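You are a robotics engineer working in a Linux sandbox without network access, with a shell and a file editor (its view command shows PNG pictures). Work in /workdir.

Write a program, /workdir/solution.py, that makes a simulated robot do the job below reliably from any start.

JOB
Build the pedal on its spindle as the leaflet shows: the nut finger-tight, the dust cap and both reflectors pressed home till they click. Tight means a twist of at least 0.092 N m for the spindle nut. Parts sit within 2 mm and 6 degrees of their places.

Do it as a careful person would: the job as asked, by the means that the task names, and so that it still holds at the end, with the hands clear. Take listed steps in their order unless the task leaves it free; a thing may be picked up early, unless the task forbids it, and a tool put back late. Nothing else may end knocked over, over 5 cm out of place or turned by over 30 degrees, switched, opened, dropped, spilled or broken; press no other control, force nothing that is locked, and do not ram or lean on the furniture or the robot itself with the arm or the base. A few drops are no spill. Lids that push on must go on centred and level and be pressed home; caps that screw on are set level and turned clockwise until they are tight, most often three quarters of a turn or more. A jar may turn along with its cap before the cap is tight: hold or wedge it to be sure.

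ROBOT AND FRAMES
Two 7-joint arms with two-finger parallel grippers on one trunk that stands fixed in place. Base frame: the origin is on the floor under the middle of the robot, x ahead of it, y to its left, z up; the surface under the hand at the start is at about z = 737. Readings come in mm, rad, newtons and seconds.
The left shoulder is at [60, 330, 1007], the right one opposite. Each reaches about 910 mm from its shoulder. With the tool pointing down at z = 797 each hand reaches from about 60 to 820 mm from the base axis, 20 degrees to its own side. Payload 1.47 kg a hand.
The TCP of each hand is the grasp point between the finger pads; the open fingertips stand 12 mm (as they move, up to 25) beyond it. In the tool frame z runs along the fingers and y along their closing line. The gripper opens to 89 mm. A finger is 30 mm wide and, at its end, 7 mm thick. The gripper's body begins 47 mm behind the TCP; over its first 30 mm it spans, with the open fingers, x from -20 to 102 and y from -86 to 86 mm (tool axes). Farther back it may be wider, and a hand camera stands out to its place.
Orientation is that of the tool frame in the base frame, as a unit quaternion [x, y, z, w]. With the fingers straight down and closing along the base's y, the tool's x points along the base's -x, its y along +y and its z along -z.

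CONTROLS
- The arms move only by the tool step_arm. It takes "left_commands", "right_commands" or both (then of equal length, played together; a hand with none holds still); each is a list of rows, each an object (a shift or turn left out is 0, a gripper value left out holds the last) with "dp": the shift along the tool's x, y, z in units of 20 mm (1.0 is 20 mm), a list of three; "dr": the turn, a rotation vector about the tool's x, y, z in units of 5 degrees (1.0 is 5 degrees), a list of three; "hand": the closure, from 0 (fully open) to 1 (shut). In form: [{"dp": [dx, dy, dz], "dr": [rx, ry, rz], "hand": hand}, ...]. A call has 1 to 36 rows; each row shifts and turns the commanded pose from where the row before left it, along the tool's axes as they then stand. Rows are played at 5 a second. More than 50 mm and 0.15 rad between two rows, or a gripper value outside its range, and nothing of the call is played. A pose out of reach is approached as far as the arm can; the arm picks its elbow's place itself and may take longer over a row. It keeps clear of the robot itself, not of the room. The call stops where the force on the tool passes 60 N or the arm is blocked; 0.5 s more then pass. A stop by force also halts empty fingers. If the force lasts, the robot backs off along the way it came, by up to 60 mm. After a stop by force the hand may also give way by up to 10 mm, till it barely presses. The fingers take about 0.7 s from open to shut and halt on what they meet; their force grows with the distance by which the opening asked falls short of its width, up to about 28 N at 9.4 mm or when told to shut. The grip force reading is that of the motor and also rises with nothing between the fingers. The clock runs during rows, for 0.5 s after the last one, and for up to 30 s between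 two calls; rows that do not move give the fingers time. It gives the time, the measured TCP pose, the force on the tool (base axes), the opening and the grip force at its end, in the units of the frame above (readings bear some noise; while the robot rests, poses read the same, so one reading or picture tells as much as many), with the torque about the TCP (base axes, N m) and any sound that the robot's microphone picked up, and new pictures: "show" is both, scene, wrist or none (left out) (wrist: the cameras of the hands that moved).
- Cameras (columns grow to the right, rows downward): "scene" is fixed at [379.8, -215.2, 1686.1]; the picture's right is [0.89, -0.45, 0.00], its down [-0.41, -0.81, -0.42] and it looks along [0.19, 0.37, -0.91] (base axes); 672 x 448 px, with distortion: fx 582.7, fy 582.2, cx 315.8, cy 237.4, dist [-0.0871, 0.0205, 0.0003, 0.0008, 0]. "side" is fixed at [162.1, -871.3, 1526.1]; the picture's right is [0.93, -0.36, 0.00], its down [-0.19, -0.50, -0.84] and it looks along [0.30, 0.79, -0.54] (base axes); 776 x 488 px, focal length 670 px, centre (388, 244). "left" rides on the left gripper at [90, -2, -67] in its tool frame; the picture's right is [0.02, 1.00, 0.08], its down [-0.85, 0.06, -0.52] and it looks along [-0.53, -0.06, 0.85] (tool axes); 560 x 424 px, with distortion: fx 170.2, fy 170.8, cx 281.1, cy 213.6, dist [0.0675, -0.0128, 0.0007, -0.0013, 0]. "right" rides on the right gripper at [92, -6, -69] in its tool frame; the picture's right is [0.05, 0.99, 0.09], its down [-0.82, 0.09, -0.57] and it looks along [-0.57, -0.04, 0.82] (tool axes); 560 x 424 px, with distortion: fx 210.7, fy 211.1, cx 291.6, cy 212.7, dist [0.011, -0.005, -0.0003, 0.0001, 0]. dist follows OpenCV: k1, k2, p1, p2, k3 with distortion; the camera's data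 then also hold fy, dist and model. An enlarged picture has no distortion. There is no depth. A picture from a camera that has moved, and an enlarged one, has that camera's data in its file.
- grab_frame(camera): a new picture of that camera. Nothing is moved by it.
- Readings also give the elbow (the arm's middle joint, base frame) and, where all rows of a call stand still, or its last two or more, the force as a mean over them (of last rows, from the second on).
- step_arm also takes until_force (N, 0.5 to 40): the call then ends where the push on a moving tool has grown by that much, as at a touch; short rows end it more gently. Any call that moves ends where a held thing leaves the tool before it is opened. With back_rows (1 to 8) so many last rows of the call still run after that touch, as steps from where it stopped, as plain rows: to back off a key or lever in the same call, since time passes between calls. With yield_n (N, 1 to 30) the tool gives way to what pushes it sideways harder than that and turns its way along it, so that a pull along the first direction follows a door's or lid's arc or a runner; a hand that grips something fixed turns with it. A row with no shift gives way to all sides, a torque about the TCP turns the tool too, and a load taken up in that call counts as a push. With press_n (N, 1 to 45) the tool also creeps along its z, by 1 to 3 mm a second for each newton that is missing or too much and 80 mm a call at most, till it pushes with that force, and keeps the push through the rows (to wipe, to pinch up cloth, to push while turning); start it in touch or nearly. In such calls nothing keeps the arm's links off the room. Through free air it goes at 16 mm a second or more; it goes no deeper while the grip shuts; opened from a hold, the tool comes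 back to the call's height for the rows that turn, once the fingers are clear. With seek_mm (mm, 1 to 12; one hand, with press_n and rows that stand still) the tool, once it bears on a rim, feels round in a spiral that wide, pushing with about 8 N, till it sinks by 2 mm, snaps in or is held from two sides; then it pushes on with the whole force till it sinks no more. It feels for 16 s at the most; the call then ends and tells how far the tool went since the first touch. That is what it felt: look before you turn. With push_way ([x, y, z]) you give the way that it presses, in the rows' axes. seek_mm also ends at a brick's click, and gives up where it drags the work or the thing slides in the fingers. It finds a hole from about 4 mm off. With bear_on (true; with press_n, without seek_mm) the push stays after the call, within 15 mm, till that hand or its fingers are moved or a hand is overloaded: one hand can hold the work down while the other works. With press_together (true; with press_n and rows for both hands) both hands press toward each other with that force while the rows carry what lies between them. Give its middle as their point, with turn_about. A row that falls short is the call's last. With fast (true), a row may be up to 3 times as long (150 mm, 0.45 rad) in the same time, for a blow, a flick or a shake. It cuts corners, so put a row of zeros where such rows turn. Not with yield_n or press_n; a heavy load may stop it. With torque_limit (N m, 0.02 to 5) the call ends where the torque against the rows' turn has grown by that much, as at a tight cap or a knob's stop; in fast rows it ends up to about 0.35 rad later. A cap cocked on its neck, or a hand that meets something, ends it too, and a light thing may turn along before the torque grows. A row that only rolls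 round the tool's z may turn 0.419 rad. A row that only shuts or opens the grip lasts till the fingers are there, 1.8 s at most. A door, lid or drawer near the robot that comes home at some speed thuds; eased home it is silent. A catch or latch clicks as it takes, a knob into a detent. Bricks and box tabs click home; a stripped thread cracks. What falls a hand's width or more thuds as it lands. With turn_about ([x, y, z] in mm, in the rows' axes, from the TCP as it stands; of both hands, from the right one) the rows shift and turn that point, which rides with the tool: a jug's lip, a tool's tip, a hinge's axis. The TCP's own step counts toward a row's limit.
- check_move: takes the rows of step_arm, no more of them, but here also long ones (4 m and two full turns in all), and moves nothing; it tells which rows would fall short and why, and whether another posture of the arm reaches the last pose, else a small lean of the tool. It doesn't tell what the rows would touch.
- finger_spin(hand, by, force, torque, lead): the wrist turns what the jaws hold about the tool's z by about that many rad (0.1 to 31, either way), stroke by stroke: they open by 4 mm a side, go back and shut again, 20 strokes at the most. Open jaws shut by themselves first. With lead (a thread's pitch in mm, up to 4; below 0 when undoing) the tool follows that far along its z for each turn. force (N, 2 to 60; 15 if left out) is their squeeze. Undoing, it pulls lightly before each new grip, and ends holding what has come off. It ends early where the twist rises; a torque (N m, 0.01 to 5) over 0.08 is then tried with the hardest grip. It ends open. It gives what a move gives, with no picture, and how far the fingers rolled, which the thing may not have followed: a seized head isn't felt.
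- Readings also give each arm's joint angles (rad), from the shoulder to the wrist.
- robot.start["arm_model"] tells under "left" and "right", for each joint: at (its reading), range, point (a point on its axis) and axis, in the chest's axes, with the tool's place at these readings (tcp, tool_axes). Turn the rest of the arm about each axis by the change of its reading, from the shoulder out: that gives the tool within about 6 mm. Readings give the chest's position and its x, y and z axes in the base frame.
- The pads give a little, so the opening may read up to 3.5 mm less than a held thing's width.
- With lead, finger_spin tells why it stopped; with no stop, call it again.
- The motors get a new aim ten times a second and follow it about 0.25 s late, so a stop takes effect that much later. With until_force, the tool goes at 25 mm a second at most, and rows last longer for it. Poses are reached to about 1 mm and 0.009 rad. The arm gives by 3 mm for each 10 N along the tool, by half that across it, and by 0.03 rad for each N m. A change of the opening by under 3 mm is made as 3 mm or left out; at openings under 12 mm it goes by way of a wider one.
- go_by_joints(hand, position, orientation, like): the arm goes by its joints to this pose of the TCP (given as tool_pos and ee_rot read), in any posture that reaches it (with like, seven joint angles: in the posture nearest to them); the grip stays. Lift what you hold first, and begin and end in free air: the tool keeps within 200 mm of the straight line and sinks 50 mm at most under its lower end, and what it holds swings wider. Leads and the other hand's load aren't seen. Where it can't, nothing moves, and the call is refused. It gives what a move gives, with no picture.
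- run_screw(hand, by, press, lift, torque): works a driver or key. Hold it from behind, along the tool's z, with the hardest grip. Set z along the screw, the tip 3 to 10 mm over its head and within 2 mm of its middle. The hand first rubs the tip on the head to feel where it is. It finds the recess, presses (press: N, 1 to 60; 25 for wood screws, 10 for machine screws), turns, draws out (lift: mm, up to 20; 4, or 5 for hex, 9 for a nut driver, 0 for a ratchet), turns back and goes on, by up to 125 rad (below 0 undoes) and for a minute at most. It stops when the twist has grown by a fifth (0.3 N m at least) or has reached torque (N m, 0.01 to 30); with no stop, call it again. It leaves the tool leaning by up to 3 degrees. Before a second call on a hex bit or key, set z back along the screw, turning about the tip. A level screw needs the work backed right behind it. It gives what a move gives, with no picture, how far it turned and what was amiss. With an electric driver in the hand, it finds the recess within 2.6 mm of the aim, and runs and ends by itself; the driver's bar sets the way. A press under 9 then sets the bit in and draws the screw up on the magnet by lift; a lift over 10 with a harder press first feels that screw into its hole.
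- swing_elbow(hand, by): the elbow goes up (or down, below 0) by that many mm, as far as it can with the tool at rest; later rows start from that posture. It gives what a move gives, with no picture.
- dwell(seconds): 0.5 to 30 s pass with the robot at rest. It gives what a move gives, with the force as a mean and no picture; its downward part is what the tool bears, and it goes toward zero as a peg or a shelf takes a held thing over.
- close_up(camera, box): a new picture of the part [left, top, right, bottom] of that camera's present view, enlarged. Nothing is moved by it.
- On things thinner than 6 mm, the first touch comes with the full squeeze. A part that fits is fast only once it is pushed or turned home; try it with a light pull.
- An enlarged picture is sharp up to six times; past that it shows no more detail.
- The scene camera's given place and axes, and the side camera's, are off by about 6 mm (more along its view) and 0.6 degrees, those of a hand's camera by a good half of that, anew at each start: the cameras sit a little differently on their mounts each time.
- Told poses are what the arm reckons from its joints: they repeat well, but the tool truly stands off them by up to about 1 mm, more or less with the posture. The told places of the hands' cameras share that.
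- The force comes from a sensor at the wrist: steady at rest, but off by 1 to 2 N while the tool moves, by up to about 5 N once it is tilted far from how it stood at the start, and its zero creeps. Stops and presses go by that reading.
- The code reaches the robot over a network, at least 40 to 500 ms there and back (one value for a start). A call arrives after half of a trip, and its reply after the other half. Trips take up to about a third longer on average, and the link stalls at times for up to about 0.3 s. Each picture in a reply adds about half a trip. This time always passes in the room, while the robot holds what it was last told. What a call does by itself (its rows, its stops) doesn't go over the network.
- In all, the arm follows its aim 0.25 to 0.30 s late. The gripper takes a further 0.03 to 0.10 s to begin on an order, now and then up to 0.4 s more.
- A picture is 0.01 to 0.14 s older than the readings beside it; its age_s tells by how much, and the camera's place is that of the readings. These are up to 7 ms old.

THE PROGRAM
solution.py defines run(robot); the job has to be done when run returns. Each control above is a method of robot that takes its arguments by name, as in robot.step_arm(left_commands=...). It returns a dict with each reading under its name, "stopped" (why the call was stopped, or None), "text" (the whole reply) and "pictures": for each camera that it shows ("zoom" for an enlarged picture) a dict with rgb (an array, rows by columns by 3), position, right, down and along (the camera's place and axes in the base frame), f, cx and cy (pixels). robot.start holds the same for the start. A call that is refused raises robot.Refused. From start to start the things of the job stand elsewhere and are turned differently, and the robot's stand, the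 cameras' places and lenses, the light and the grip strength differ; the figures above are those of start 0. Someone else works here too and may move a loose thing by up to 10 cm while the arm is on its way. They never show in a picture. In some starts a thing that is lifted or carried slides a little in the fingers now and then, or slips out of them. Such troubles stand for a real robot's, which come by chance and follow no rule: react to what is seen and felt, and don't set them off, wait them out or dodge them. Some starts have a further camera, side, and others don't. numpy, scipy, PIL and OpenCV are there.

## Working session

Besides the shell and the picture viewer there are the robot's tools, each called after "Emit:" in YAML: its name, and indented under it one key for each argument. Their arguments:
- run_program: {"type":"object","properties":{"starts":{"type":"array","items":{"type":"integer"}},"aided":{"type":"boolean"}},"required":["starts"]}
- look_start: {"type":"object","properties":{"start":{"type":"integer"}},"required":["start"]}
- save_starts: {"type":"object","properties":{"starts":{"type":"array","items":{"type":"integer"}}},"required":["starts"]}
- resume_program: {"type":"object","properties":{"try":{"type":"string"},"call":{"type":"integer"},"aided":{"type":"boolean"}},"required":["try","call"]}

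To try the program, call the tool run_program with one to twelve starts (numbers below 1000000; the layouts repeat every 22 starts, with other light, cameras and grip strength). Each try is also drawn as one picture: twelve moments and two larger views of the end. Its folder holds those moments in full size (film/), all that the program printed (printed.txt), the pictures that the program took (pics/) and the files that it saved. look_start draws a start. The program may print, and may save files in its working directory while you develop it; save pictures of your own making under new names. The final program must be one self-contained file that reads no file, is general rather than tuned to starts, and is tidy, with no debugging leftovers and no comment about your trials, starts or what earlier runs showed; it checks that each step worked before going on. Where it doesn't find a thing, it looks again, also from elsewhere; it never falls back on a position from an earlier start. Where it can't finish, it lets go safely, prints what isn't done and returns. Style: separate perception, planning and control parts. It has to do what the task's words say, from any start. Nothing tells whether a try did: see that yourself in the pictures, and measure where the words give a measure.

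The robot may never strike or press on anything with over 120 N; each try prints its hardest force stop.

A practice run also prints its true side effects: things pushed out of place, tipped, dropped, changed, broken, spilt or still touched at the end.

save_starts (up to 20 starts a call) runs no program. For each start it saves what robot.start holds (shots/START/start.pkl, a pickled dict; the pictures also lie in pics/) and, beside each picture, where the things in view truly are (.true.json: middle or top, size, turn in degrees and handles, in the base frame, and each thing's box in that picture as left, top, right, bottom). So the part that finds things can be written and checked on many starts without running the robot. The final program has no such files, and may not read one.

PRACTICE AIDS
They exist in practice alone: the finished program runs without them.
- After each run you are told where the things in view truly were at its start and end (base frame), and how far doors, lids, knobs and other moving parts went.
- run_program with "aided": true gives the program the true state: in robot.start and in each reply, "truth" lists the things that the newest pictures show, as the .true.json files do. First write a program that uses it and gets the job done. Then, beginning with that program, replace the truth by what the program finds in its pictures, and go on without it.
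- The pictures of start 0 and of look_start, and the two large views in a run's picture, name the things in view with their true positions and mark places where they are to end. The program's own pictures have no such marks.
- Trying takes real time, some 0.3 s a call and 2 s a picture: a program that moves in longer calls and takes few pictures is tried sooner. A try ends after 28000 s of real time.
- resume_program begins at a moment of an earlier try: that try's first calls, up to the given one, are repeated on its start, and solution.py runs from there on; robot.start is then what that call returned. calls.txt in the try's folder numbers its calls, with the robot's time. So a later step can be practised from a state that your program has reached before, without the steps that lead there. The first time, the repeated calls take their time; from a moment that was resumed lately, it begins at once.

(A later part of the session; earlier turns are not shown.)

```bash
cd /workdir && cat src/40_planning.py
```

```text
# ---------------------------------------------------------------------------------------------
# Planning: reach, clearance and routes
# ---------------------------------------------------------------------------------------------

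DOWN = turn(y=180)
EYE = np.array([90.0, 0.0, -67.0])  # about where a hand's camera sits in the tool frame
STANDOFF = 30.0  # how far the open hand backs off along its fingers
# Room kept (sideways, underneath) round the fingers, the hand, and the middle line of the arm.
TIGHT = (1.4, 0.6), (8, 5), (62, 58)
ROOMY = (6, 0.6), (20, 18), (85, 80)
TRAVEL = (14, 14), (20, 18), (85, 80)


def carried(tools, points):
    """These points of the tool frame for each of many tool poses."""
    tools = np.float32(tools)
    return np.float32(points) @ tools[:, :3, :3].transpose(0, 2, 1) + tools[:, None, :3, 3]


def posture(shoulder, tools):
    """Where the forearm ends for these tool poses, and how far the last joint is off its middle."""
    x, y, z, tcp = np.moveaxis(tools[..., :3, :], -1, 0)
    behind = tcp - 247 * z
    inward = unit((shoulder - behind) * [1, 1, 0])
    inward = inward - (z - UP) * (dot(z, inward) / np.maximum(1 - z[..., 2], 1e-6))[..., None]
    return behind + 76 * inward, np.degrees(np.arctan2(-dot(inward, y), -dot(inward, x)))


def effort(shoulder, tools, rise):
    """How awkward these tool poses are, if the hand is also to rise from them; infinite where out of reach."""
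    wrist, twist = posture(shoulder, tools)
    stretch = np.maximum(length(wrist - shoulder), length(wrist + rise * UP - shoulder))
    under, roll, drop = np.degrees(np.arcsin(np.clip(-np.moveaxis(tools[..., 2, :3], -1, 0), -1, 1)))
    cost = (((90 - drop) / 35) ** 2 + (np.maximum(under, 0) / 25) ** 2 + (roll / 6) ** 2 + (twist / 100) ** 2
            + (np.maximum(stretch - 610, 0) / 25) ** 2 + (np.maximum(330 - stretch, 0) / 60) ** 2)
    return np.where((stretch < 644) & (drop > 24) & (abs(twist) < 150) & (abs(roll) < 14), cost, np.inf)


class Room:
    """The scene as maps of heights. A hand that is above them all can also rise straight up."""

    def __init__(self, scene, *without):
        self.table = scene.table
        self.points = np.vstack([apply(pose, shape.cloud) for shape, pose in scene.things(*without)])
        self.corner, self.reliefs = self.points[:, :2].min(0) - 120, {}

    def heights(self, points, margin):
        """The height of the tallest thing within the margin of each point."""
        cell = max(1.0, margin / 6)
        if margin not in self.reliefs:
            cells = ((self.points[:, :2] - self.corner) / cell).astype(int)
            relief = np.full(cells.max(0) + int(120 / cell), self.table, np.float32)
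            np.maximum.at(relief, tuple(cells.T), np.float32(self.points[:, 2]))
            ticks = np.arange(-6, 7) * cell
            self.reliefs[margin] = cv2.dilate(relief, np.uint8(np.hypot(ticks, ticks[:, None]) < margin + 0.1))
        relief = self.reliefs[margin]
        cells = ((points[..., :2] - np.float32(self.corner)) / np.float32(cell)).astype(np.int32)
        return relief[cells[..., 0].clip(0, len(relief) - 1), cells[..., 1].clip(0, relief.shape[1] - 1)]

    def lift(self, shoulder, tools, opening, margins, load=()):
        """How far each tool pose must rise for the arm, the hand and the points of its load to be clear."""
        jaws, hand = hand_points(round(opening))
        wrist = posture(shoulder, tools)[0]
        forearm = wrist[:, None] + unit(shoulder - wrist)[:, None] * np.arange(0, 201, 40)[:, None]
        arm = np.hstack([carried(tools, np.outer([-150, -180, -215, -247], UP)), forearm])
        groups = carried(tools, np.vstack([jaws, *load])), carried(tools, hand), arm
        return np.max([(self.heights(points, side) - points[..., 2]).max(1) + under
                       for points, (side, under) in zip(groups, margins)], axis=0)

    def crowding(self, shoulder, tools, opening):
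        """The cost of working this close to other things; infinite where the hand would touch them."""
        costs, free = np.full(len(tools), np.inf), np.arange(len(tools))
        for back in (0, STANDOFF):
            free = free[self.lift(shoulder, tools[free] @ shift(z=-back), opening, TIGHT) <= 0]
        sight = carried(tools[free], np.linspace(UP * 20, EYE, 20)[4:])
        costs[free] = (0.12 * self.lift(shoulder, tools[free], opening, ROOMY).clip(0, 20)
                       + (self.heights(sight, 6) > sight[..., 2] + 15).mean(1))
        return costs


def sweep(shoulder, start, end, twist=0.0, step=30.0):
    """Poses on the straight line from start to end, turning the way round that the last joint allows.

    Twist is about how far that joint is off its middle at the start.
    """
    ends = []
    for pose, hint in ((start, twist), (end, 0.0)):
        lean = turn_onto(-UP, pose[:3, 2])
        natural = heading(apply(pose, -247 * UP) - shoulder) + hint
        facing = natural + wrapped(heading(pose[:3, 0] @ lean[:3, :3]) - natural)
        ends.append(np.array([*place(pose), *rotation_vector(lean), facing]))
    change = ends[1] - ends[0]
    count = int(max(length(change[:3]), 3.8 * (length(change[3:6]) + abs(change[6]))) / step) + 1
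    return [nudge(values) @ turn(z=values[6] + 180) @ DOWN for values in np.linspace(*ends, count + 1)]


def route(room, shoulder, start, end, opening, load, twist):
    """The corners of a way to the end: straight if that is clear, else up, across and down."""
    tools = np.array(sweep(shoulder, start, end, twist, 8))
    lift = room.lift(shoulder, tools, opening, TRAVEL, load)
    if length((place(end) - place(start))[:2]) > 110:  # far enough to meet something that has been moved
        lowest = carried(tools, np.vstack([*hand_points(round(opening)), *load]))[..., 2].min(1)
        lift = np.maximum(lift, room.table + 110 - lowest)
    if lift.max() <= 0:
        return [end]
    height = (tools[:, 2, 3] + lift).max() + 2
    return [shift(z=max(height - pose[2, 3], 3)) @ pose for pose in (start, end) if pose[2, 3] < height] + [end]


def viewpoints(room, shoulder, tool, opening, load):
    """Two poses above this one and side by side, from which its camera sees what the fingers are to meet."""
    sideways = unit(tool[:3, 1] * [1, 1, 0])
    options = []
    for back, middle, half in itertools.product((30, 0, 60), (0, -30, 30, -60, 60), (40, 28)):
        offsets = back * np.cross(sideways, UP) + np.outer(middle + np.linspace(-half, half, 9), sideways)
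        tools = np.array([shift(*offset) @ tool for offset in offsets])
        rise = max(30, room.lift(shoulder, tools, opening, TRAVEL, load).max() + 1)
        pair = shift(z=rise) @ tools[[0, -1]]
        stretch = length(posture(shoulder, pair)[0] - shoulder).max()
        options.append((half - rise - abs(back - 30) - 1.5 * abs(middle) - 20 * max(stretch - 640, 0), pair))
    return best_of(options)[1]


def overview(x, y, table):
    """The pose from which a hand's camera looks down on the table round this place."""
    return shift(x, y, table + 420) @ turn(z=180) @ DOWN @ turn(y=25) @ shift(*-EYE)


def parking(shoulder):
    side = np.sign(shoulder[1])
    return shift(*shoulder + [300, 130 * side, 30]) @ turn(z=180 + 20 * side) @ DOWN


# ---------------------------------------------------------------------------------------------
# Planning: grips, pushes and detours
# ---------------------------------------------------------------------------------------------

LEANS = sorted({sign * lean for sign in (-1, 1) for lean in (0, 5, 10, *np.arange(15, 60, 7.5), *range(60, 151, 15))})


@dataclass(eq=False)
class Grip:
    frame: np.ndarray  # the tool's pose in the part's frame
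    width: float
    opening: float
    cost: float


@dataclass(eq=False)
class Plan:
    cost: float
    side: str
    grip: Grip
    end: np.ndarray  # the tool's pose where it lets go, or where it touches
    height: float = None  # of the part above its home there; None if it is only put down for a new grip


def finger_frame(height, spin, lean, across, back, width):
    """The tool's pose that puts the point at this height on a part's axis so far across and back on the fingers."""
    return shift(z=height) @ turn(z=spin) @ DOWN @ turn(y=lean) @ shift(-across, 0, back - fingertip(width))


@functools.cache
def grips_on(part):
    """All the ways in which the open hand fits round the part, each with a cost for a poor hold."""
    grips = []
    for hold in part.holds:
        opening, middle = max(hold.width + 2 * hold.gap, 13), np.mean(hold.heights)
        line = np.linspace(*hold.heights, 15) - middle
        for spin, lean, across, back in itertools.product(hold.headings, LEANS, (0, -7, 7, -13, 13),
                                                          (1.2, 2.7, 4.5, 7.5, 12)):
            x, z = across + line * np.sin(np.radians(lean)), back + line * np.cos(np.radians(lean))
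            beyond = np.column_stack([abs(x) - 12.06, 3.84 - z])
            inset = 2.5 - length(np.maximum(beyond, 0)) - np.minimum(beyond.max(1), 0)  # from the pad's rim
            if (inset > 0).mean() < 0.35:
                continue
            frame = finger_frame(middle, spin, lean, across, back, hold.width)
            local = apply(inverse(frame), part.shape.points[::5])
            if not (part.shape.contains(apply(frame, hand_points(round(opening + 1))[0])).any()
                    or any(((local > b.low - 4) & (local < b.high + 4)).all(1).any() for b in hand_shapes(round(opening)))):
                grips.append(Grip(frame, hold.width, opening, hold.cost + 3 * np.exp(-inset.clip(0) / 4).mean()))
    return grips


def pushes_on(part):
    """The ways of setting the fingers' ends or corners just above the part's top."""
    grips = []
    for lean in np.radians([lean for lean in LEANS if abs(lean) < 55]):
        frame = finger_frame(part.shape.high[2] + 3, 0, np.degrees(lean), -12 * np.sign(lean) - 4 * np.sin(lean),
                             4 - 4 * np.cos(lean), part.seat.opening)
        grips.append(Grip(frame, 0, part.seat.opening + 5, 0.5 * bool(lean)))
    return grips


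def aim(scene, part, held, tool, height):
    """The tool's pose, close to this one, that holds the part upright at this height above its home."""
    home = scene.home(part) @ shift(z=height)
    held = max((held @ s for s in part.symmetries), key=lambda h: np.trace((inverse(home) @ tool @ h)[:3, :3]))
    if not part.keyed:
        home = placed(turn_onto((tool @ held)[:3, 2], UP) @ tool @ held, place(home))
    return home @ inverse(held)


class Planner:
    def __init__(self, scene, shoulders):
        self.scene, self.shoulders, self.failures = scene, shoulders, []

    def avoid(self, side, tool):
        """Makes later plans prefer other poses to this one."""
        self.failures.append((side, tool))

    def rate(self, room, side, grips, poses, rise):
        """For each grip: its lowest cost on a part in any of these poses, and which pose that is."""
        if not grips:
            return np.zeros(0), np.zeros(0, int)
        shoulder, openings = self.shoulders[side], np.array([grip.opening for grip in grips])
        tools = np.array(poses) @ np.array([grip.frame for grip in grips])[:, None]
        costs = effort(shoulder, tools, rise)
        for failed in (tool for hand, tool in self.failures if hand == side):
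            alike = dot(tools[..., :3, :3], failed[:3, :3]).sum(-1) > 2.8
            costs += 2.0 * (alike & (length(tools[..., :3, 3] - place(failed)) < 40))
        for opening in set(openings):
            chosen = np.isfinite(costs) & (openings == opening)[:, None]
            costs[chosen] += np.concatenate([room.crowding(shoulder, batch, opening)
                                             for batch in np.array_split(tools[chosen], chosen.sum() // 500 + 1)])
        return costs.min(1), costs.argmin(1)

    def pickings(self, room, side, part, grips, pose):
        """The grips by which this hand can take the part from a pose, with the cost of that added."""
        costs, which = self.rate(room, side, grips, [pose @ s for s in part.symmetries], 110)
        return [replace(grip, frame=part.symmetries[k] @ grip.frame, cost=grip.cost + cost)
                for grip, cost, k in zip(grips, costs, which) if np.isfinite(cost)]

    def mountings(self, room, side, part, grips):
        """The plans that take the part, held by one of these grips, onto its seat."""
        plans = []
        for rank, height in enumerate(part.seat.release):
            poses = [self.scene.home(part) @ shift(z=height) @ s for s in (part.symmetries if part.keyed else spins(15))]
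            costs, which = self.rate(room, side, grips, poses, part.seat.mouth - height + 20)
            plans += [Plan(grip.cost + cost + 5 * rank, side, grip, poses[k] @ grip.frame, height)
                      for grip, cost, k in zip(grips, costs, which) if np.isfinite(cost)]
        return plans

    def free_spots(self, room, part):
        """A few places on the bare table, well apart from everything and from each other."""
        spots = np.array([(x, y, room.table) for x in range(420, 701, 20) for y in range(-340, 341, 20)])
        spots = spots[room.heights(spots, min(part.shape.radius + 45, 100)) < room.table + 1]
        chosen = []
        for spot in sorted(spots, key=lambda spot: length(spot[:2] - [500, 0])):
            if all(length(spot - other) > 150 for other in chosen):
                chosen.append(spot)
        return chosen[:4]

    def detours(self, room, part, starts):
        """The plans that put the part down where a new grip gets further with it."""
        endings = {side: [replace(plan.grip, cost=plan.cost) for plan in self.mountings(room, side, part, grips_on(part))]
                   for side in self.shoulders}
        rests = [rest for rest in part.rests if tilt(rest) < 100][::3]
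        plans = []
        for spot, rest in itertools.product(self.free_spots(room, part), rests):
            pose = part.resting(rest, spot)
            onward = min([grip.cost for side in endings
                          for grip in self.pickings(room, side, part, endings[side], pose)] + [30])
            for side, grips in starts.items():
                poses = [pose @ s for s in part.symmetries]
                costs, which = self.rate(room, side, grips, poses, 110)
                plans += [Plan(grip.cost + cost + onward + 4, side, grip, poses[k] @ grip.frame)
                          for grip, cost, k in zip(grips, costs, which) if np.isfinite(cost)]
        return plans

    def transfer(self, part, side, held=None):
        """The best way to get the part to its seat or nearer to it, or None. Side is the hand now in use."""
        room = Room(self.scene, part)
        starts = {side: [held]} if held else {
            hand: self.pickings(room, hand, part, grips_on(part), part.pose) for hand in self.shoulders}
        plans = [plan for hand, grips in starts.items() for plan in self.mountings(room, hand, part, grips)]
        if all(plan.cost > 14 for plan in plans):
            plans += self.detours(room, part, starts)
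        return cheapest(plans, side)

    def touch(self, part, side, grips, poses):
        """The best way to bring a hand to a mounted part by one of these grips, or None."""
        room, plans = Room(self.scene, part), []
        for hand in self.shoulders:
            costs, which = self.rate(room, hand, grips, poses, part.seat.mouth + 10)
            plans += [Plan(grip.cost + cost, hand, grip, poses[k] @ grip.frame)
                      for grip, cost, k in zip(grips, costs, which) if np.isfinite(cost)]
        return cheapest(plans, side)

    def push(self, part, side):
        turns = [turn(z=a + b) for a in (0, 180) for b in (0, -20, 20, -40, 40)] if part.keyed else spins(15)
        return self.touch(part, side, pushes_on(part), [self.scene.home(part) @ s for s in turns])

    def tighten(self, nut, side):
        width = nut.holds[0].width
        grip = Grip(finger_frame(2.5, 0, 0, 0, 0, width), width, width + 9, 0)
        pose = placed(upright(nut.pose, np.zeros(3)), place(self.scene.home(nut)))
        return self.touch(nut, side, [grip], [pose @ s for s in nut.symmetries])

    def swivel(self, body, side, angle):
        """How to take the mounted body by its collar, so as to turn it by this angle."""
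        width = body.holds[0].width
        grip = Grip(finger_frame(body.holds[0].heights[0], 0, 0, 0, 5, width), width, width + 10, 0)
        plan = self.touch(body, side, [grip], [body.pose @ turn(z=angle / 2) @ s for s in body.symmetries])
        return plan and replace(plan, end=about(place(body.pose), turn(z=-angle / 2)) @ plan.end)


def cheapest(plans, side):
    return min(plans, key=lambda plan: plan.cost + 0.5 * (plan.side != side), default=None)
```

```bash
cd /workdir && cat src/50_control.py src/60_job.py
```

```text
# ---------------------------------------------------------------------------------------------
# Control
# ---------------------------------------------------------------------------------------------

class Setback(Exception):
    """A step went wrong in a way that another attempt may mend."""


def rows_through(start, poses):
    """The rows of step_arm that lead through these poses."""
    steps = [inverse(a) @ b for a, b in zip([start, *poses], poses)]
    return [{"dp": (place(step) / 20).tolist(), "dr": (rotation_vector(step) / 5).tolist()} for step in steps]


def straight(start, end, step):
    """Poses that lead straight to the end, at most step mm and a few degrees apart."""
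    offset, rotation = place(end) - place(start), rotation_vector(inverse(start) @ end)
    count = int(max(length(offset) / step, length(rotation) / min(step, 8))) + 1
    return [shift(*offset * t) @ start @ turn(*rotation * t) for t in np.arange(1, count + 1) / count]


class Arm:
    """One arm with its gripper. Its pose is the one that the tool was last told to take."""

    def __init__(self, robot, side):
        self.robot, self.side, self.reply = robot, side, robot.start
        model = robot.start["arm_model"][side]
        self.shoulder = np.add(robot.start["chest position"], model["point"][0])
        self.sense = -np.sign(np.dot(model["axis"][6], model["tool_axes"][2]))
        self.pose, self.clicked = self.measured, False

    def read(self, name):
        return np.array(self.reply[f"{self.side}_{name}"], float)

    @property
    def measured(self):
        return shift(*self.read("tool_pos")) @ turn(*Rotation.from_quat(self.read("ee_rot")).as_rotvec(degrees=True))

    @property
    def force(self):
        return self.read("wrist_force")

    @property
    def width(self):
        return float(self.read("gripper_width"))

    @property
    def twist(self):
        return self.sense * np.degrees(self.read("joint angles")[6])

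    def note(self, reply):
        self.reply = reply
        self.clicked |= bool(re.search(r"heard:.*(click|snap)", reply["text"]))

    def play(self, poses, **options):
        """Goes through the poses, one in each row. Returns whether nothing stopped it."""
        for first in range(0, len(poses), 36):
            batch = poses[first:first + 36]
            self.note(self.robot.step_arm(**{f"{self.side}_commands": rows_through(self.pose, batch)}, **options))
            if self.reply["stopped"] or "out of reach" in self.reply["text"]:
                self.pose = self.measured
                return False
            self.pose = batch[-1]
        return True

    def can_play(self, poses):
        poses = poses[::-(len(poses) // 36 + 1)][::-1]
        return "fall short" not in self.robot.check_move(**{f"{self.side}_commands": rows_through(self.pose, poses)})["text"]

    def move(self, pose, step=8.0, **options):
        return self.play(straight(self.pose, pose, step), **options)

    def reached(self, pose):
        """Whether the freely moving tool is at this pose. If not, later moves start from where it is."""
        error = inverse(pose) @ self.measured
        if length(place(error)) < 1.2 and length(rotation_vector(error)) < 0.8:
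            return True
        self.pose = self.measured
        return False

    def approach(self, pose):
        """Moves slowly to the pose, and backs off if it touches something on the way."""
        start = self.pose
        if not self.move(pose, 4, until_force=5):
            self.move(start)
            raise Setback("the hand met something on its way in")

    def grip(self, width):
        self.note(self.robot.step_arm(**{f"{self.side}_commands": [{"hand": float(np.clip(1 - width / 89, 0, 1))}, {}, {}]}))

    def press(self, depth, force, step, to_click=False):
        """Goes down in steps, by this depth or till it pushes this hard, and eases off. Returns how far it sank.

        The arm is springy and pushes sideways too, so each step gives way to the sideways load.
        """
        start, zero, load, sunk = self.pose, self.force, np.zeros(3), 0.0
        self.clicked = False
        while load[2] < force and sunk < depth - 0.5 and not (to_click and self.clicked):
            down = min(step, max(depth - sunk + load[2], 1.8), max(force - load[2], 1.8))
            going = self.move(shift(*np.clip(0.25 * load[:2], -2, 2), -down) @ self.pose)
            load, sunk = self.force - zero, start[2, 3] - self.measured[2, 3]
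            if not going or self.measured[2, 3] - self.pose[2, 3] > 60:
                break
        self.move(placed(start, place(self.measured)))
        return sunk

    def press_hardest(self):
        """Pushes along the fingers with all the force that the arm allows, and eases off."""
        start = self.pose
        self.play([start] * 20, press_n=45, yield_n=2)
        self.pose = placed(start, place(self.measured))

    def work_free(self, pivot, zero):
        """Lifts what is held off its place, rocking it about the pivot under a light pull if it sticks."""
        start, rise, angle = self.pose, 4.5, 0.0
        for _ in range(30):
            if not self.move(shift(z=rise) @ about(pivot, turn(*start[:3, 0] * angle)) @ start):
                return False
            pull, risen = zero[2] - self.force[2], apply(self.measured @ inverse(start), pivot)[2] - pivot[2]
            if risen > 8:
                return True
            rise += np.clip((4.3 - pull) / 1.2, -2, 4)
            angle = np.copysign(min(abs(angle) + 2.5, 11), -angle) if pull > 2.2 else 0.0
        return False

    def spin(self, angle, torque, lead):
        """Screws on what is between the fingers. Returns whether the twist rose to this torque."""
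        self.note(self.robot.finger_spin(hand=self.side, by=angle, force=15, torque=torque, lead=lead))
        self.pose = self.measured
        return "rose to the torque" in self.reply["text"]


# ---------------------------------------------------------------------------------------------
# The job: moving about and looking
# ---------------------------------------------------------------------------------------------

TABLE = 737.0  # its rough height, till the cameras have measured it
OVERVIEWS = [(600, 120), (600, -120), (560, 320), (560, -320), (480, 0), (690, 170), (690, -170)]
NUT_TORQUE, NUT_LEAD = 0.13, 1.25  # N m, well over the 0.092 asked for; mm a turn


class Worker:
    """The two arms with their cameras. One works at a time while the other is parked."""

    def __init__(self, robot):
        self.arms = {side: Arm(robot, side) for side in ("left", "right")}
        self.cameras = {side: Camera(robot, side, arm.pose) for side, arm in self.arms.items()}
        self.arm = self.arms["right"]
        self.scene = self.planner = None
        self.part = self.grip = None  # what the working hand holds, and how

    @property
    def load(self):
        return [apply(inverse(self.grip.frame), self.part.shape.points)] if self.part else []

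    def check_hold(self):
        if self.part and self.arm.width < self.grip.width - min(3.5, self.grip.width / 2):
            part, self.part = self.part, None
            part.pose = None
            raise Setback(f"the {part.name} is not in the fingers")

    def travel(self, pose):
        """Takes the working hand to a pose, over whatever is in the way."""
        arm = self.arm
        for _ in range(4):
            corners = [pose] if self.scene is None else route(
                Room(self.scene, self.part), arm.shoulder, arm.pose, pose, arm.width, self.load, arm.twist)
            arm.play(self.way_through(corners) + [pose])
            self.check_hold()
            if arm.reached(pose):
                return
        raise Setback(f"the {arm.side} hand did not get where it was sent")

    def way_through(self, corners):
        arm, poses = self.arm, []
        for start, end in zip([arm.pose, *corners], corners):
            poses += sweep(arm.shoulder, start, end, 0.0 if poses else arm.twist)
        return poses[1:]

    def use(self, side):
        """Makes this the working hand."""
        if side != self.arm.side:
            self.travel(parking(self.arm.shoulder))
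            self.arm = self.arms[side]
        camera = self.cameras[side]
        for x, y in ((560, 300), (600, 120), (500, 420)):
            if camera.calibrated:
                break
            self.travel(overview(x, np.copysign(y, self.arm.shoulder[1]), TABLE))
            self.arm.grip(24)
            sightings = camera.sight_fingers(self.arm.width, (0, 1))
            self.arm.grip(89)
            camera.calibrate(sightings + [s for k in (0, 1) for s in camera.sight_fingers(self.arm.width, (k,))])

    def look(self, points):
        arm, camera = self.arm, self.cameras[self.arm.side]
        picture, arm.pose = camera.shoot(apply(inverse(arm.pose), points))
        blockers = fingers(arm.pose, arm.width) + [(shape, arm.pose) for shape in hand_shapes(round(arm.width))[:5]]
        return View(picture, arm.pose @ camera.mount, blockers)

    def look_twice(self, tool, points):
        """Two views of the points from above this pose of the tool."""
        arm, views = self.arm, []
        pair = viewpoints(Room(self.scene, self.part), arm.shoulder, tool, arm.width, self.load)
        for pose in sorted(pair, key=lambda pose: length(place(pose) - place(arm.pose))):
            self.travel(pose)
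            views.append(self.look(points))
            if self.part:
                views[-1].blockers.append((self.part.shape, arm.pose @ inverse(self.grip.frame)))
        return views

    def look_at_fixture(self, tool):
        scene = self.scene
        views = self.look_twice(tool, around(apply(scene.block, scene.block_shape.points), 8))
        if not measure_fixture(views, scene):
            self.planner.avoid(self.arm.side, tool)
            self.find_board(*place(scene.block)[:2] * [0, 1] + [600, 0])
            raise Setback("the spindle did not show where it was")
        return views

    def hover(self, x, y):
        """Takes a camera high above this place."""
        beyond = y * np.sign(self.arm.shoulder[1]) < -130
        self.use(("left" if y > 0 else "right") if beyond and not self.part else self.arm.side)
        self.travel(overview(x, y, TABLE))
        if not self.part and self.arm.width < 85:
            self.arm.grip(89)

    def map_table(self, low, high, height, cell):
        corners = [(x, y, height) for x in (low[0], high[0]) for y in (low[1], high[1])]
        return Overhead(self.look(corners), low, high, height, cell)

    def survey(self):
        """Finds the spindle's block, and from two views of it the height of the table and the kit's size."""
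        self.use("left")
        for x, y in OVERVIEWS:
            self.hover(x, y)
            overhead = self.map_table((x - 220, y - 400), (x + 300, y + 300), TABLE + 38, 3)
            for point in block_spots(overhead):
                first = sight_block(self.look(around([point, point + 50 * UP], 95)), point - 26 * UP)
                if first is None:
                    continue
                self.travel(overview(x, y - np.copysign(240, y or -self.arm.shoulder[1]), TABLE))
                second = sight_block(self.look(around([point, point + 50 * UP], 95)), place(first[1]))
                if second is not None:
                    block, scale = size_block([first, second])
                    self.scene = Scene(board_side(overhead.view, block, scale), scale)
                    self.planner = Planner(self.scene, {side: arm.shoulder for side, arm in self.arms.items()})
                    return
        raise Setback("the spindle was not found")

    def find_board(self, x, y):
        """Looks from above this place whether the board has moved."""
        self.hover(x, y)
        track_block(self.look(around(place(self.scene.block), 150)), self.scene)

    def search(self):
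        """Looks for the parts whose places are not known, from one place after another."""
        scene, here = self.scene, place(self.arm.pose)[:2]
        for x, y in sorted(OVERVIEWS, key=lambda spot: length(spot - here)):
            self.find_board(x, y)
            if scene.leaflet is None:
                scene.leaflet = find_leaflet(self.look(around(apply(scene.block, [(230, -220, 0), (230, 220, 0)]), 90)), scene)
            overheads = [self.map_table((x + a, y + b), (x + a + 310, y + b + 410), scene.table + 15, 0.8)
                         for a in (-250, 25) for b in (-390, -20)]
            for part in scene.parts:
                for point in leads(overheads, scene, part) if part.pose is None else ():
                    part.pose = recognise(self.look(around(point, 1.3 * part.shape.radius + 10)), scene, part, point)
                    if part.pose is not None:
                        break
            if all(part.pose is not None for part in scene.parts):
                return


# ---------------------------------------------------------------------------------------------
# The job: building the pedal
# ---------------------------------------------------------------------------------------------

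class Builder(Worker):
    def adopt(self, plan):
        if plan is None:
            raise Setback("no hand can get at it")
        self.use(plan.side)
        return plan

    def pick(self, part):
        """Measures the loose part from close by, grips it and lifts it off its place."""
        scene, sighted = self.scene, None
        for _ in range(8):
            plan = self.adopt(self.planner.transfer(part, self.arm.side))
            arm, tool = self.arm, part.pose @ plan.grip.frame
            if sighted and sighted[0] is arm and length(rotation_vector(inverse(sighted[1]) @ tool)) < 35:
                break
            corners = [shift(z=110) @ tool, tool, shift(z=110) @ tool, shift(z=20) @ plan.end, plan.end]
            if not arm.can_play(self.way_through(corners)):
                self.planner.avoid(arm.side, plan.end if arm.can_play(self.way_through(corners[:3])) else tool)
                continue
            arm.grip(plan.grip.opening)
            if not measure_loose(self.look_twice(tool, around(part.middle, part.shape.radius + 16)), scene, part):
                part.pose = None
                self.planner.avoid(arm.side, tool)
                raise Setback(f"the {part.name} is no longer where it was seen")
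            sighted = arm, tool
        else:
            raise Setback("no grip was settled on")
        arm.grip(plan.grip.opening)
        self.travel(tool @ shift(z=-STANDOFF))
        self.planner.avoid(arm.side, tool)
        arm.approach(tool)
        zero = arm.force
        arm.grip(0)
        if abs(arm.width - plan.grip.width + 0.5) > 2.5 or not arm.work_free(place(part.pose), zero):
            arm.move(tool)
            self.let_go(plan.grip)
            raise Setback(f"the {part.name} did not come away in the fingers")
        self.part, self.grip = part, plan.grip
        self.check_hold()

    def let_go(self, grip):
        self.arm.grip(grip.opening)
        if self.part:
            self.part.pose, self.part = self.arm.pose @ inverse(grip.frame), None
        self.arm.move(self.arm.pose @ shift(z=-STANDOFF))

    def look_at_held(self, slack):
        """Measures how the part sits in the fingers."""
        part, held = self.part, inverse(self.grip.frame)
        view = self.look(around(apply(self.arm.pose @ held, part.shape.points), 14))
        held = measure_held(view, self.arm.pose, part, held, slack)
        if held is not None:
            self.grip = replace(self.grip, frame=inverse(held))

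    def put_down(self, tool):
        """Sets the held part on the table, where this pose of the tool would about have it."""
        part, rest = self.part, tool @ inverse(self.grip.frame)
        self.travel(shift(z=25) @ tool)
        self.look_at_held(2)
        self.arm.approach(shift(z=7) @ rest @ self.grip.frame)
        self.arm.press(16, 2, 1.8)
        self.let_go(self.grip)
        part.pose = part.squared(part.pose, 12)

    def insert(self, part, plan):
        """Sets the held part onto its seat, by sight and then by feel, and lets go."""
        scene, arm, seat = self.scene, self.arm, part.seat

        def above(height):
            return aim(scene, part, inverse(self.grip.frame), plan.end, seat.mouth + height)

        self.look_at_fixture(above(0))
        self.look_at_held(2)
        slack = 2
        for miss in (0, 0, 0.7, -0.7, 1.4, -1.4):
            self.travel(above(7))
            self.look_at_held(slack)
            arm.move(shift(*miss * np.cross(UP, arm.pose[:3, 1])) @ above(2.5))
            height = seat.mouth + 2.5 - arm.press(min(9, seat.mouth + 3.5 - plan.height), 4, 1.8)
            if height < seat.mouth - 1.5 and height > plan.height:
                height -= arm.press(height - plan.height + 1, 7, 4)
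            self.check_hold()
            if height < seat.caught:
                part.mounted, part.locked = True, False
                self.let_go(self.grip)
                return
            arm.move(above(7))
            if height > seat.mouth - 1.5:  # it stood on the rim, which tells how far it reaches down
                self.grip, slack = replace(self.grip, frame=shift(z=height - seat.mouth + 0.3) @ self.grip.frame), 0.1
        self.planner.avoid(arm.side, plan.end)
        raise Setback(f"the {part.name} did not go on")

    def push(self, part, plan):
        """Presses a mounted part down with the ends of the fingers."""
        arm, home = self.arm, self.scene.home(part)
        proud = apply(part.pose, part.shape.points)[:, 2].max() - apply(home, part.shape.high)[2]
        tool = shift(*place(home) - place(plan.end @ inverse(plan.grip.frame)) + proud * UP) @ plan.end
        clear = shift(z=max(part.seat.mouth - proud, 10)) @ tool
        arm.grip(part.seat.opening)
        self.travel(clear)
        self.planner.avoid(arm.side, plan.end)
        arm.approach(tool)
        arm.press(proud + 9, part.seat.force, 3.5, part.seat.clicks)
        if part.seat.clicks and part.seat.force > 40 and not arm.clicked:
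            arm.press_hardest()
        part.locked = arm.clicked
        arm.move(shift(z=clear[2, 3] - arm.pose[2, 3]) @ arm.pose)

    def tighten(self, nut, plan):
        """Runs the nut down its thread till the twist is reached."""
        arm, home = self.arm, self.scene.home(nut)
        lowest = placed(plan.end, apply(home, place(plan.grip.frame)))
        tool = shift(z=max(nut.pose[2, 3] - home[2, 3], 0)) @ lowest
        arm.grip(plan.grip.opening)
        self.travel(shift(z=15) @ tool)
        arm.approach(tool)
        for _ in range(5):
            nut.locked = arm.spin(31, NUT_TORQUE, NUT_LEAD)
            if nut.locked or arm.pose[2, 3] < lowest[2, 3] - 0.5:
                break
        arm.move(shift(z=20) @ arm.pose)

    def drive_home(self, part):
        """Pushes or screws a mounted part down till it is seen at home, and has clicked or is tight."""
        scene, is_nut = self.scene, part is self.scene.nut
        self.planner.failures.clear()
        for attempt in range(5):
            plan = self.adopt((self.planner.tighten if is_nut else self.planner.push)(part, self.arm.side))
            self.arm.grip(70)
            views = self.look_at_fixture(plan.end)
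            if part is not scene.body and not measure_mounted(views, scene, part):
                part.pose, part.mounted = None, False
                raise Setback(f"the {part.name} did not stay on")
            if is_home(scene, part) and (part.locked or not (is_nut or part.seat.clicks)):
                return
            (self.tighten if is_nut else self.push)(part, plan)
        raise Setback(f"the {part.name} did not go home")

    def square_body(self):
        """Turns the body on the spindle till its wings lie along the board, as in the leaflet."""
        scene, body = self.scene, self.scene.body
        for _ in range(4):
            if abs(body_skew(scene)) < 2.5:
                return
            plan = self.adopt(self.planner.swivel(body, self.arm.side, -body_skew(scene)))
            frame = inverse(body.pose) @ plan.end
            self.arm.grip(plan.grip.opening)
            self.look_at_fixture(plan.end)
            self.travel(body.pose @ frame @ shift(z=-40))
            self.arm.approach(body.pose @ frame)
            self.arm.grip(plan.grip.width - 4)
            self.arm.move(about(place(body.pose), turn(z=-body_skew(scene))) @ self.arm.pose, 5)
            self.let_go(plan.grip)
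            self.look_at_fixture(self.arm.pose)
        raise Setback("the body did not stay square to the board")

    def fit(self, part):
        """One step of the leaflet, taken up again wherever it went wrong. Returns whether it is done."""
        self.planner.failures.clear()
        for _ in range(10):
            try:
                if part.pose is None:
                    self.search()
                if part.pose is None:
                    raise Setback(f"the {part.name} was not found")
                if not part.mounted:
                    if not self.part:
                        self.pick(part)
                    plan = self.adopt(self.planner.transfer(part, self.arm.side, replace(self.grip, cost=0)))
                    if plan.height is None:
                        self.put_down(plan.end)
                        continue
                    self.insert(part, plan)
                self.drive_home(part)
                if self.scene.body.mounted:
                    self.square_body()
                return True
            except Setback as setback:
                print(f"{part.name}: {setback}")
        return False

    def build(self):
        self.survey()
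        for k, part in enumerate(self.scene.parts):
            if not self.fit(part):
                print("Not done:", ", ".join(part.name for part in self.scene.parts[k:]))
                break
            print(f"{part.name}: fitted")
        self.travel(parking(self.arm.shoulder))


def run(robot):
    Builder(robot).build()
```

```bash
cd /workdir && cat dev/log.py dev/only_survey.py dev/off.py tools/build.sh tools/truth.py; ls runs/022_start44 | head -40; cat runs/022_start44/log.txt
```

```text
# ---- dev logging (not part of the final program) ----
import time, pickle, sys
from PIL import Image
np.set_printoptions(precision=2, suppress=True, linewidth=220)
_T0=time.time(); _W=[None]; _N=[0]; _LOG=open('log.txt','w')
def _p(*a):
    w=_W[0]; print(f"[{time.time()-_T0:.0f}/{time.process_time():.0f}/{w.arm.reply['time_s'] if w else 0:.0f}]",*a,file=_LOG,flush=True)
def _pose(P): return 'None' if P is None else f"{place(P)} yaw {heading(P[:3,0]):.1f} tilt {tilt(P):.1f}"
def _tool(P): return f"{place(P).round(0)} face {heading(np.cross(UP,P[:3,1])*-1):.0f} lean {np.degrees(np.arcsin(P[2,0])):.0f} roll {np.degrees(np.arcsin(P[2,1])):.0f}"
def _wrap(owner,name,after=None,before=None):
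    f=owner[name] if isinstance(owner,dict) else getattr(owner,name)
    def g(*a,**k):
        if before: before(*a,**k)
        r=f(*a,**k)
        if after: after(r,*a,**k)
        return r
    if isinstance(owner,dict): owner[name]=g
    else: setattr(owner,name,g)
_G=globals(); _SC=[]; _LAST={}
_wrap(Worker,'__init__',lambda r,s,robot:_W.__setitem__(0,s))
def _look(v,s,points):
    _N[0]+=1; v.n=_N[0]
    pickle.dump(dict(jpg=cv2.imencode('.png',v.rgb.astype(np.uint8))[1],f=v.focal,c=v.centre,pose=v.pose,tool=s.arm.pose,width=s.arm.width,side=s.arm.side,
      held=s.part and (s.part.name,s.grip.frame),
      scene=s.scene and dict(block=s.scene.block,scale=s.scene.scale,leaflet=s.scene.leaflet,parts=[(p.pose,p.mounted) for p in s.scene.parts])),open(f'v{v.n:03d}.pkl','wb'))
_wrap(Worker,'look',_look)
def _mark(v,shape,pose,sc):
    w=_W[0]; name=next((p.name for p in w.scene.parts if p.shape is shape),'block') if w.scene else 'block0'
    _LAST.setdefault(v.n,{})[name]=(pose,sc); pickle.dump(_LAST,open('fits.pkl','wb'))
_wrap(_G,'match',lambda r,v,shape,*a,**k:(_SC.append(f'v{v.n}:{r[0]:.2f}'),_mark(v,shape,r[1],r[0])))
_wrap(_G,'measure',lambda r,vs,shape,*a,**k:(_SC.append(f'={r[0]:.2f} t{tilt(r[1]):.1f}'),[_mark(v,shape,r[1],r[0]) for v in vs]))
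def _sc():
    s=' '.join(_SC); _SC.clear(); return s
def _truth(name):
    w=_W[0]; key={'seal':'pedal seal','red bearing':'red sealed','green bearing':'green sealed','body':'pedal body','nut':'spindle nut','first reflector':'reflector','second reflector':'reflector'}.get(name,name)
    return [(t['centre'],t['yaw'],t['tilt']) for t in _TR[0] if key in t['name']] or ''
_TR=[[]]
_wrap(_G,'camera_error',lambda r,s:_p('calib',round(r[0],2),place(r[1]@s[0][0].pose)-s[0][0].eye,rotation_vector(r[1])))
_wrap(_G,'sight_block',lambda r,*a:_p('sight_block',a[1],_sc()))
_wrap(_G,'size_block',lambda r,*a:_p('size_block',_pose(r[0]),round(r[1],4),_truth('block')))
_wrap(_G,'track_block',lambda r,v,sc:_p('track',_pose(sc.block),_sc()))
_wrap(_G,'find_leaflet',lambda r,v,sc:_p('leaflet',f'v{v.n}',_pose(r)))
_wrap(_G,'recognise',lambda r,v,sc,part,pt:_p('recognise',part.name,pt,'->',_pose(r),_sc(),_truth(part.name)))
_wrap(_G,'measure_loose',lambda r,v,sc,part:_p('loose',part.name,r,part.middle,_pose(part.pose),'table',round(sc.table,1),_sc(),_truth(part.name)))
_wrap(_G,'measure_fixture',lambda r,v,sc:_p('fixture',r,_pose(sc.block),('body '+_pose(inverse(sc.block@sc.body.seat.home)@sc.body.pose)) if sc.body.mounted else '',_sc()))
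_wrap(_G,'measure_mounted',lambda r,v,sc,part:_p('mounted',part.name,r,_pose(inverse(sc.home(part))@part.pose),_sc(),_truth(part.name)))
_wrap(_G,'measure_held',lambda r,v,tool,part,e,*a:_p('held',*(('None',) if r is None else ('d(tool)',place(r)-place(e),'rot',rotation_vector(r@inverse(e)))),_sc()))
def _plan(kind):
    return lambda r,s,part,*a:_p(kind,part.name,None if r is None else f"{r.side} cost {r.cost:.1f} w {r.grip.width:.0f} "+(f"pick {_tool(part.pose@r.grip.frame)} " if kind=='transfer' and len(a)<2 else '')+f"end {_tool(r.end)} h {r.height} foot {place(inverse(r.grip.frame))}")
for _k in('transfer','touch'): _wrap(Planner,_k,_plan(_k))
_PR=[None]
def _note(r,s,reply):
    ex=[l[:200] for l in reply['text'].split('\n') if l and not l.startswith(('left_','right_','chest','time_s','left joints','right joints','stops so far'))]
    if _PR[0] is not None:
        F=s.force-_PR[0][1]; _PR[0][2].append(f"{_PR[0][0]-s.measured[2,3]:.1f}:{F[2]:.0f}({F[0]:.0f},{F[1]:.0f})".replace('-0,','0,').replace('-0)','0)').replace('(0,0)','').replace(':-0',':0')+(str(ex) if ex else ''))
    elif ex: _p('   reply',s.side,ex,_tool(s.measured),'w',s.width,'F',s.force)
_wrap(Arm,'note',_note)
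def _pb(s,*a,**k): _PR[0]=(s.pose[2,3],s.force,[])
def _pa(name):
    def f(r,s,*a,**k):
        L=_PR[0][2]; _PR[0]=None
        L=[x for i,x in enumerate(L) if not x.endswith(':0') or i==len(L)-1]
        _p(name,np.round(a[:3],1) if name=='press' else '',r if not isinstance(r,float) else round(r,1),' '.join(L),'w',s.width)
    return f
for _k in('press','work_free'): _wrap(Arm,_k,_pa(_k),_pb)
_wrap(Arm,'can_play',lambda r,s,p:r or _p('cannot play',_CM[0]))
_wrap(Arm,'reached',lambda r,s,p:r or _p('not reached',place(s.measured)-place(p),rotation_vector(inverse(p)@s.measured)))
_wrap(Setback,'__init__',lambda r,s,*a:_p('SETBACK',*a))
_CM=['']
class _Spy:
    def __init__(s,r): s.r=r
    def __getattr__(s,n):
        f=getattr(s.r,n)
        if n in('start','Refused'): return f
        def g(**k):
            r=f(**k)
            if 'truth' in r and n in('close_up','grab_frame'): _TR[0]=r['truth']
            if n=='check_move': _CM[0]=r['text'][:250]
            return r
        return g
_run=run
def run(robot):
    try: _run(_Spy(robot))
    finally: print('real',round(time.time()-_T0),'cpu',round(time.process_time()),'views',_N[0])

def _b(self):
    self.survey(); self.search()
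Builder.build=_b
import sys,glob,pickle,time,os
os.environ['OMP_NUM_THREADS']='1'
exec(''.join(open(f).read() for f in sorted(glob.glob('/workdir/src/*.py'))))
from PIL import Image
np.set_printoptions(precision=2,suppress=True,linewidth=200)
def told(p):
    T=np.eye(4); T[:3,:3]=Rotation.from_matrix(np.array([p['right'],p['down'],p['along']]).T).as_matrix(); T[:3,3]=p['position']; return T
def toolpose(st,h):
    T=np.eye(4); T[:3,:3]=Rotation.from_quat(st[h+'_ee_rot']).as_matrix(); T[:3,3]=st[h+'_tool_pos']; return T
def loadrun(run):
    D={f.split('/')[-1][:-4]:pickle.load(open(f,'rb')) for f in sorted(glob.glob(f'{run}/*.pkl'))}
    T=D.pop('start')['T']; V={}
    for h in('left','right'):
        d=D[h+'_f24']; tool=toolpose(d['st'],h); S=[]
        for n,sides in(('f24',(0,1)),('f89_-1',(0,)),('f89_1',(1,))):
            d=D[f'{h}_{n}']; v=View(d['pic'],inverse(tool)@told(d['pic']))
            S+=[(v,fingers(np.eye(4),d['st'][h+'_gripper_width'])[k][1]) for k in sides]
        t=time.time(); sc,E=camera_error(S); loadrun.info=getattr(loadrun,'info',[])+[(h,round(sc,2),place(E@S[0][0].pose)-S[0][0].eye,rotation_vector(E),round(time.time()-t,2))]
        for n,d in D.items():
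            if d['cam']==h: V[n]=View(d['pic'],tool@E@inverse(tool)@told(d['pic'])); V[n].tool=tool
    return V,T
def overlay(v,items,size=None):
    im=v.rgb.astype(np.uint8).copy()
    for sh,pose in items:
        for p in Trace(v,sh,pose).drawn()[1]: cv2.circle(im,tuple(np.round(p*16).astype(int)),14,(0,255,0),-1,cv2.LINE_AA,4)
    return im if size is None else cv2.resize(im,(size,size*3//4),interpolation=cv2.INTER_AREA)
def sheet(ims,cols,out):
    ims=list(ims)
    while len(ims)%cols: ims.append(ims[0]*0)
    Image.fromarray(np.vstack([np.hstack(ims[i:i+cols]) for i in range(0,len(ims),cols)])).save(out)
#!/bin/sh
# usage: tools/build.sh [extra dev files...]
cd /workdir && cat src/*.py "$@" > solution.py && python3 -m py_compile solution.py && wc -l solution.py
import json,glob
def shot_truth(i):
    T={}
    for f in glob.glob(f'/workdir/shots/{i}/pics/*.true.json'):
        d=json.load(open(f))
        for t in (d if isinstance(d,list) else d['things']):
            T.setdefault(t['name'],[])
            if t['centre'] not in [u['centre'] for u in T[t['name']]]: T[t['name']].append(t)
    return T
calls.txt
film
film.png
fits.pkl
log.txt
pics
printed.txt
solution.py
v001.pkl
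v002.pkl
v003.pkl
v004.pkl
v005.pkl
v006.pkl
v007.pkl
v008.pkl
v009.pkl
v010.pkl
v011.pkl
v012.pkl
v013.pkl
v014.pkl
v015.pkl
v016.pkl
v017.pkl
v018.pkl
[11/1/18] calib 0.54 [ 3.29 -0.35 -1.76] [-0.24  0.04  0.05]
[15/1/21] sight_block [437.   5. 749.] v2:0.13
[16/2/21] sight_block [602.  20. 749.] v3:0.73
[19/2/26] sight_block [599.56  17.58 743.77] v4:0.75
[19/2/26] size_block [600.54  19.54 750.09] yaw 5.8 tilt 0.0 0.9923 [([600.0, 19.0, 815.0], -84.0, 0)]
[21/3/29] track [600.77  19.28 750.09] yaw 5.9 tilt 0.0 v5:0.75
[22/3/29] leaflet v6 [799.04 128.79 738.18] yaw -0.1 tilt 0.0
[25/4/29] recognise seal [534.   153.6  753.18] -> [531.53 158.84 755.78] yaw -0.0 tilt 0.0 v11:0.87 [([530.0, 157.0, 759.0], 93.0, 0)]
[26/4/29] recognise red bearing [603.6  167.2  753.18] -> [603.81 165.34 758.22] yaw 0.1 tilt 0.0 v12:0.83 [([603.0, 165.0, 760.0], 95.0, 0)]
[42/10/29] recognise body [455.6  -12.   753.18] -> [469.23 -12.68 753.76] yaw -97.1 tilt 90.0 v13:0.59 [([428.0, -8.0, 753.0], -96.0, 90)]
[44/10/29] recognise green bearing [ 558.8  -135.6   753.18] -> [ 560.17 -130.07  751.91] yaw -0.1 tilt 0.0 v14:0.97 [([560.0, -131.0, 761.0], 94.0, 0)]
[47/11/29] recognise nut [ 530.8  -113.6   753.18] -> [ 531.29 -113.73  749.73] yaw 1.0 tilt 0.0 v15:0.80 [([530.0, -115.0, 754.0], -59.0, 0)]
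[51/12/29] recognise dust cap [641.2  255.2  753.18] -> [642.03 268.38 735.79] yaw -0.0 tilt 0.0 v16:0.91 [([640.0, 265.0, 748.0], -144.0, 0)]
[54/13/29] recognise first reflector [ 760.2  -100.4   753.18] -> [ 741.45 -104.47  750.85] yaw 88.4 tilt 0.0 v17:0.78 [([696.0, -73.0, 775.0], 80.0, 0), ([741.0, -105.0, 775.0], -92.0, 0)]
[58/14/29] recognise second reflector [695.4  -72.   753.18] -> [696.33 -73.06 752.14] yaw 79.3 tilt 0.0 v18:0.74 [([696.0, -73.0, 775.0], 80.0, 0), ([741.0, -105.0, 775.0], -92.0, 0)]
```

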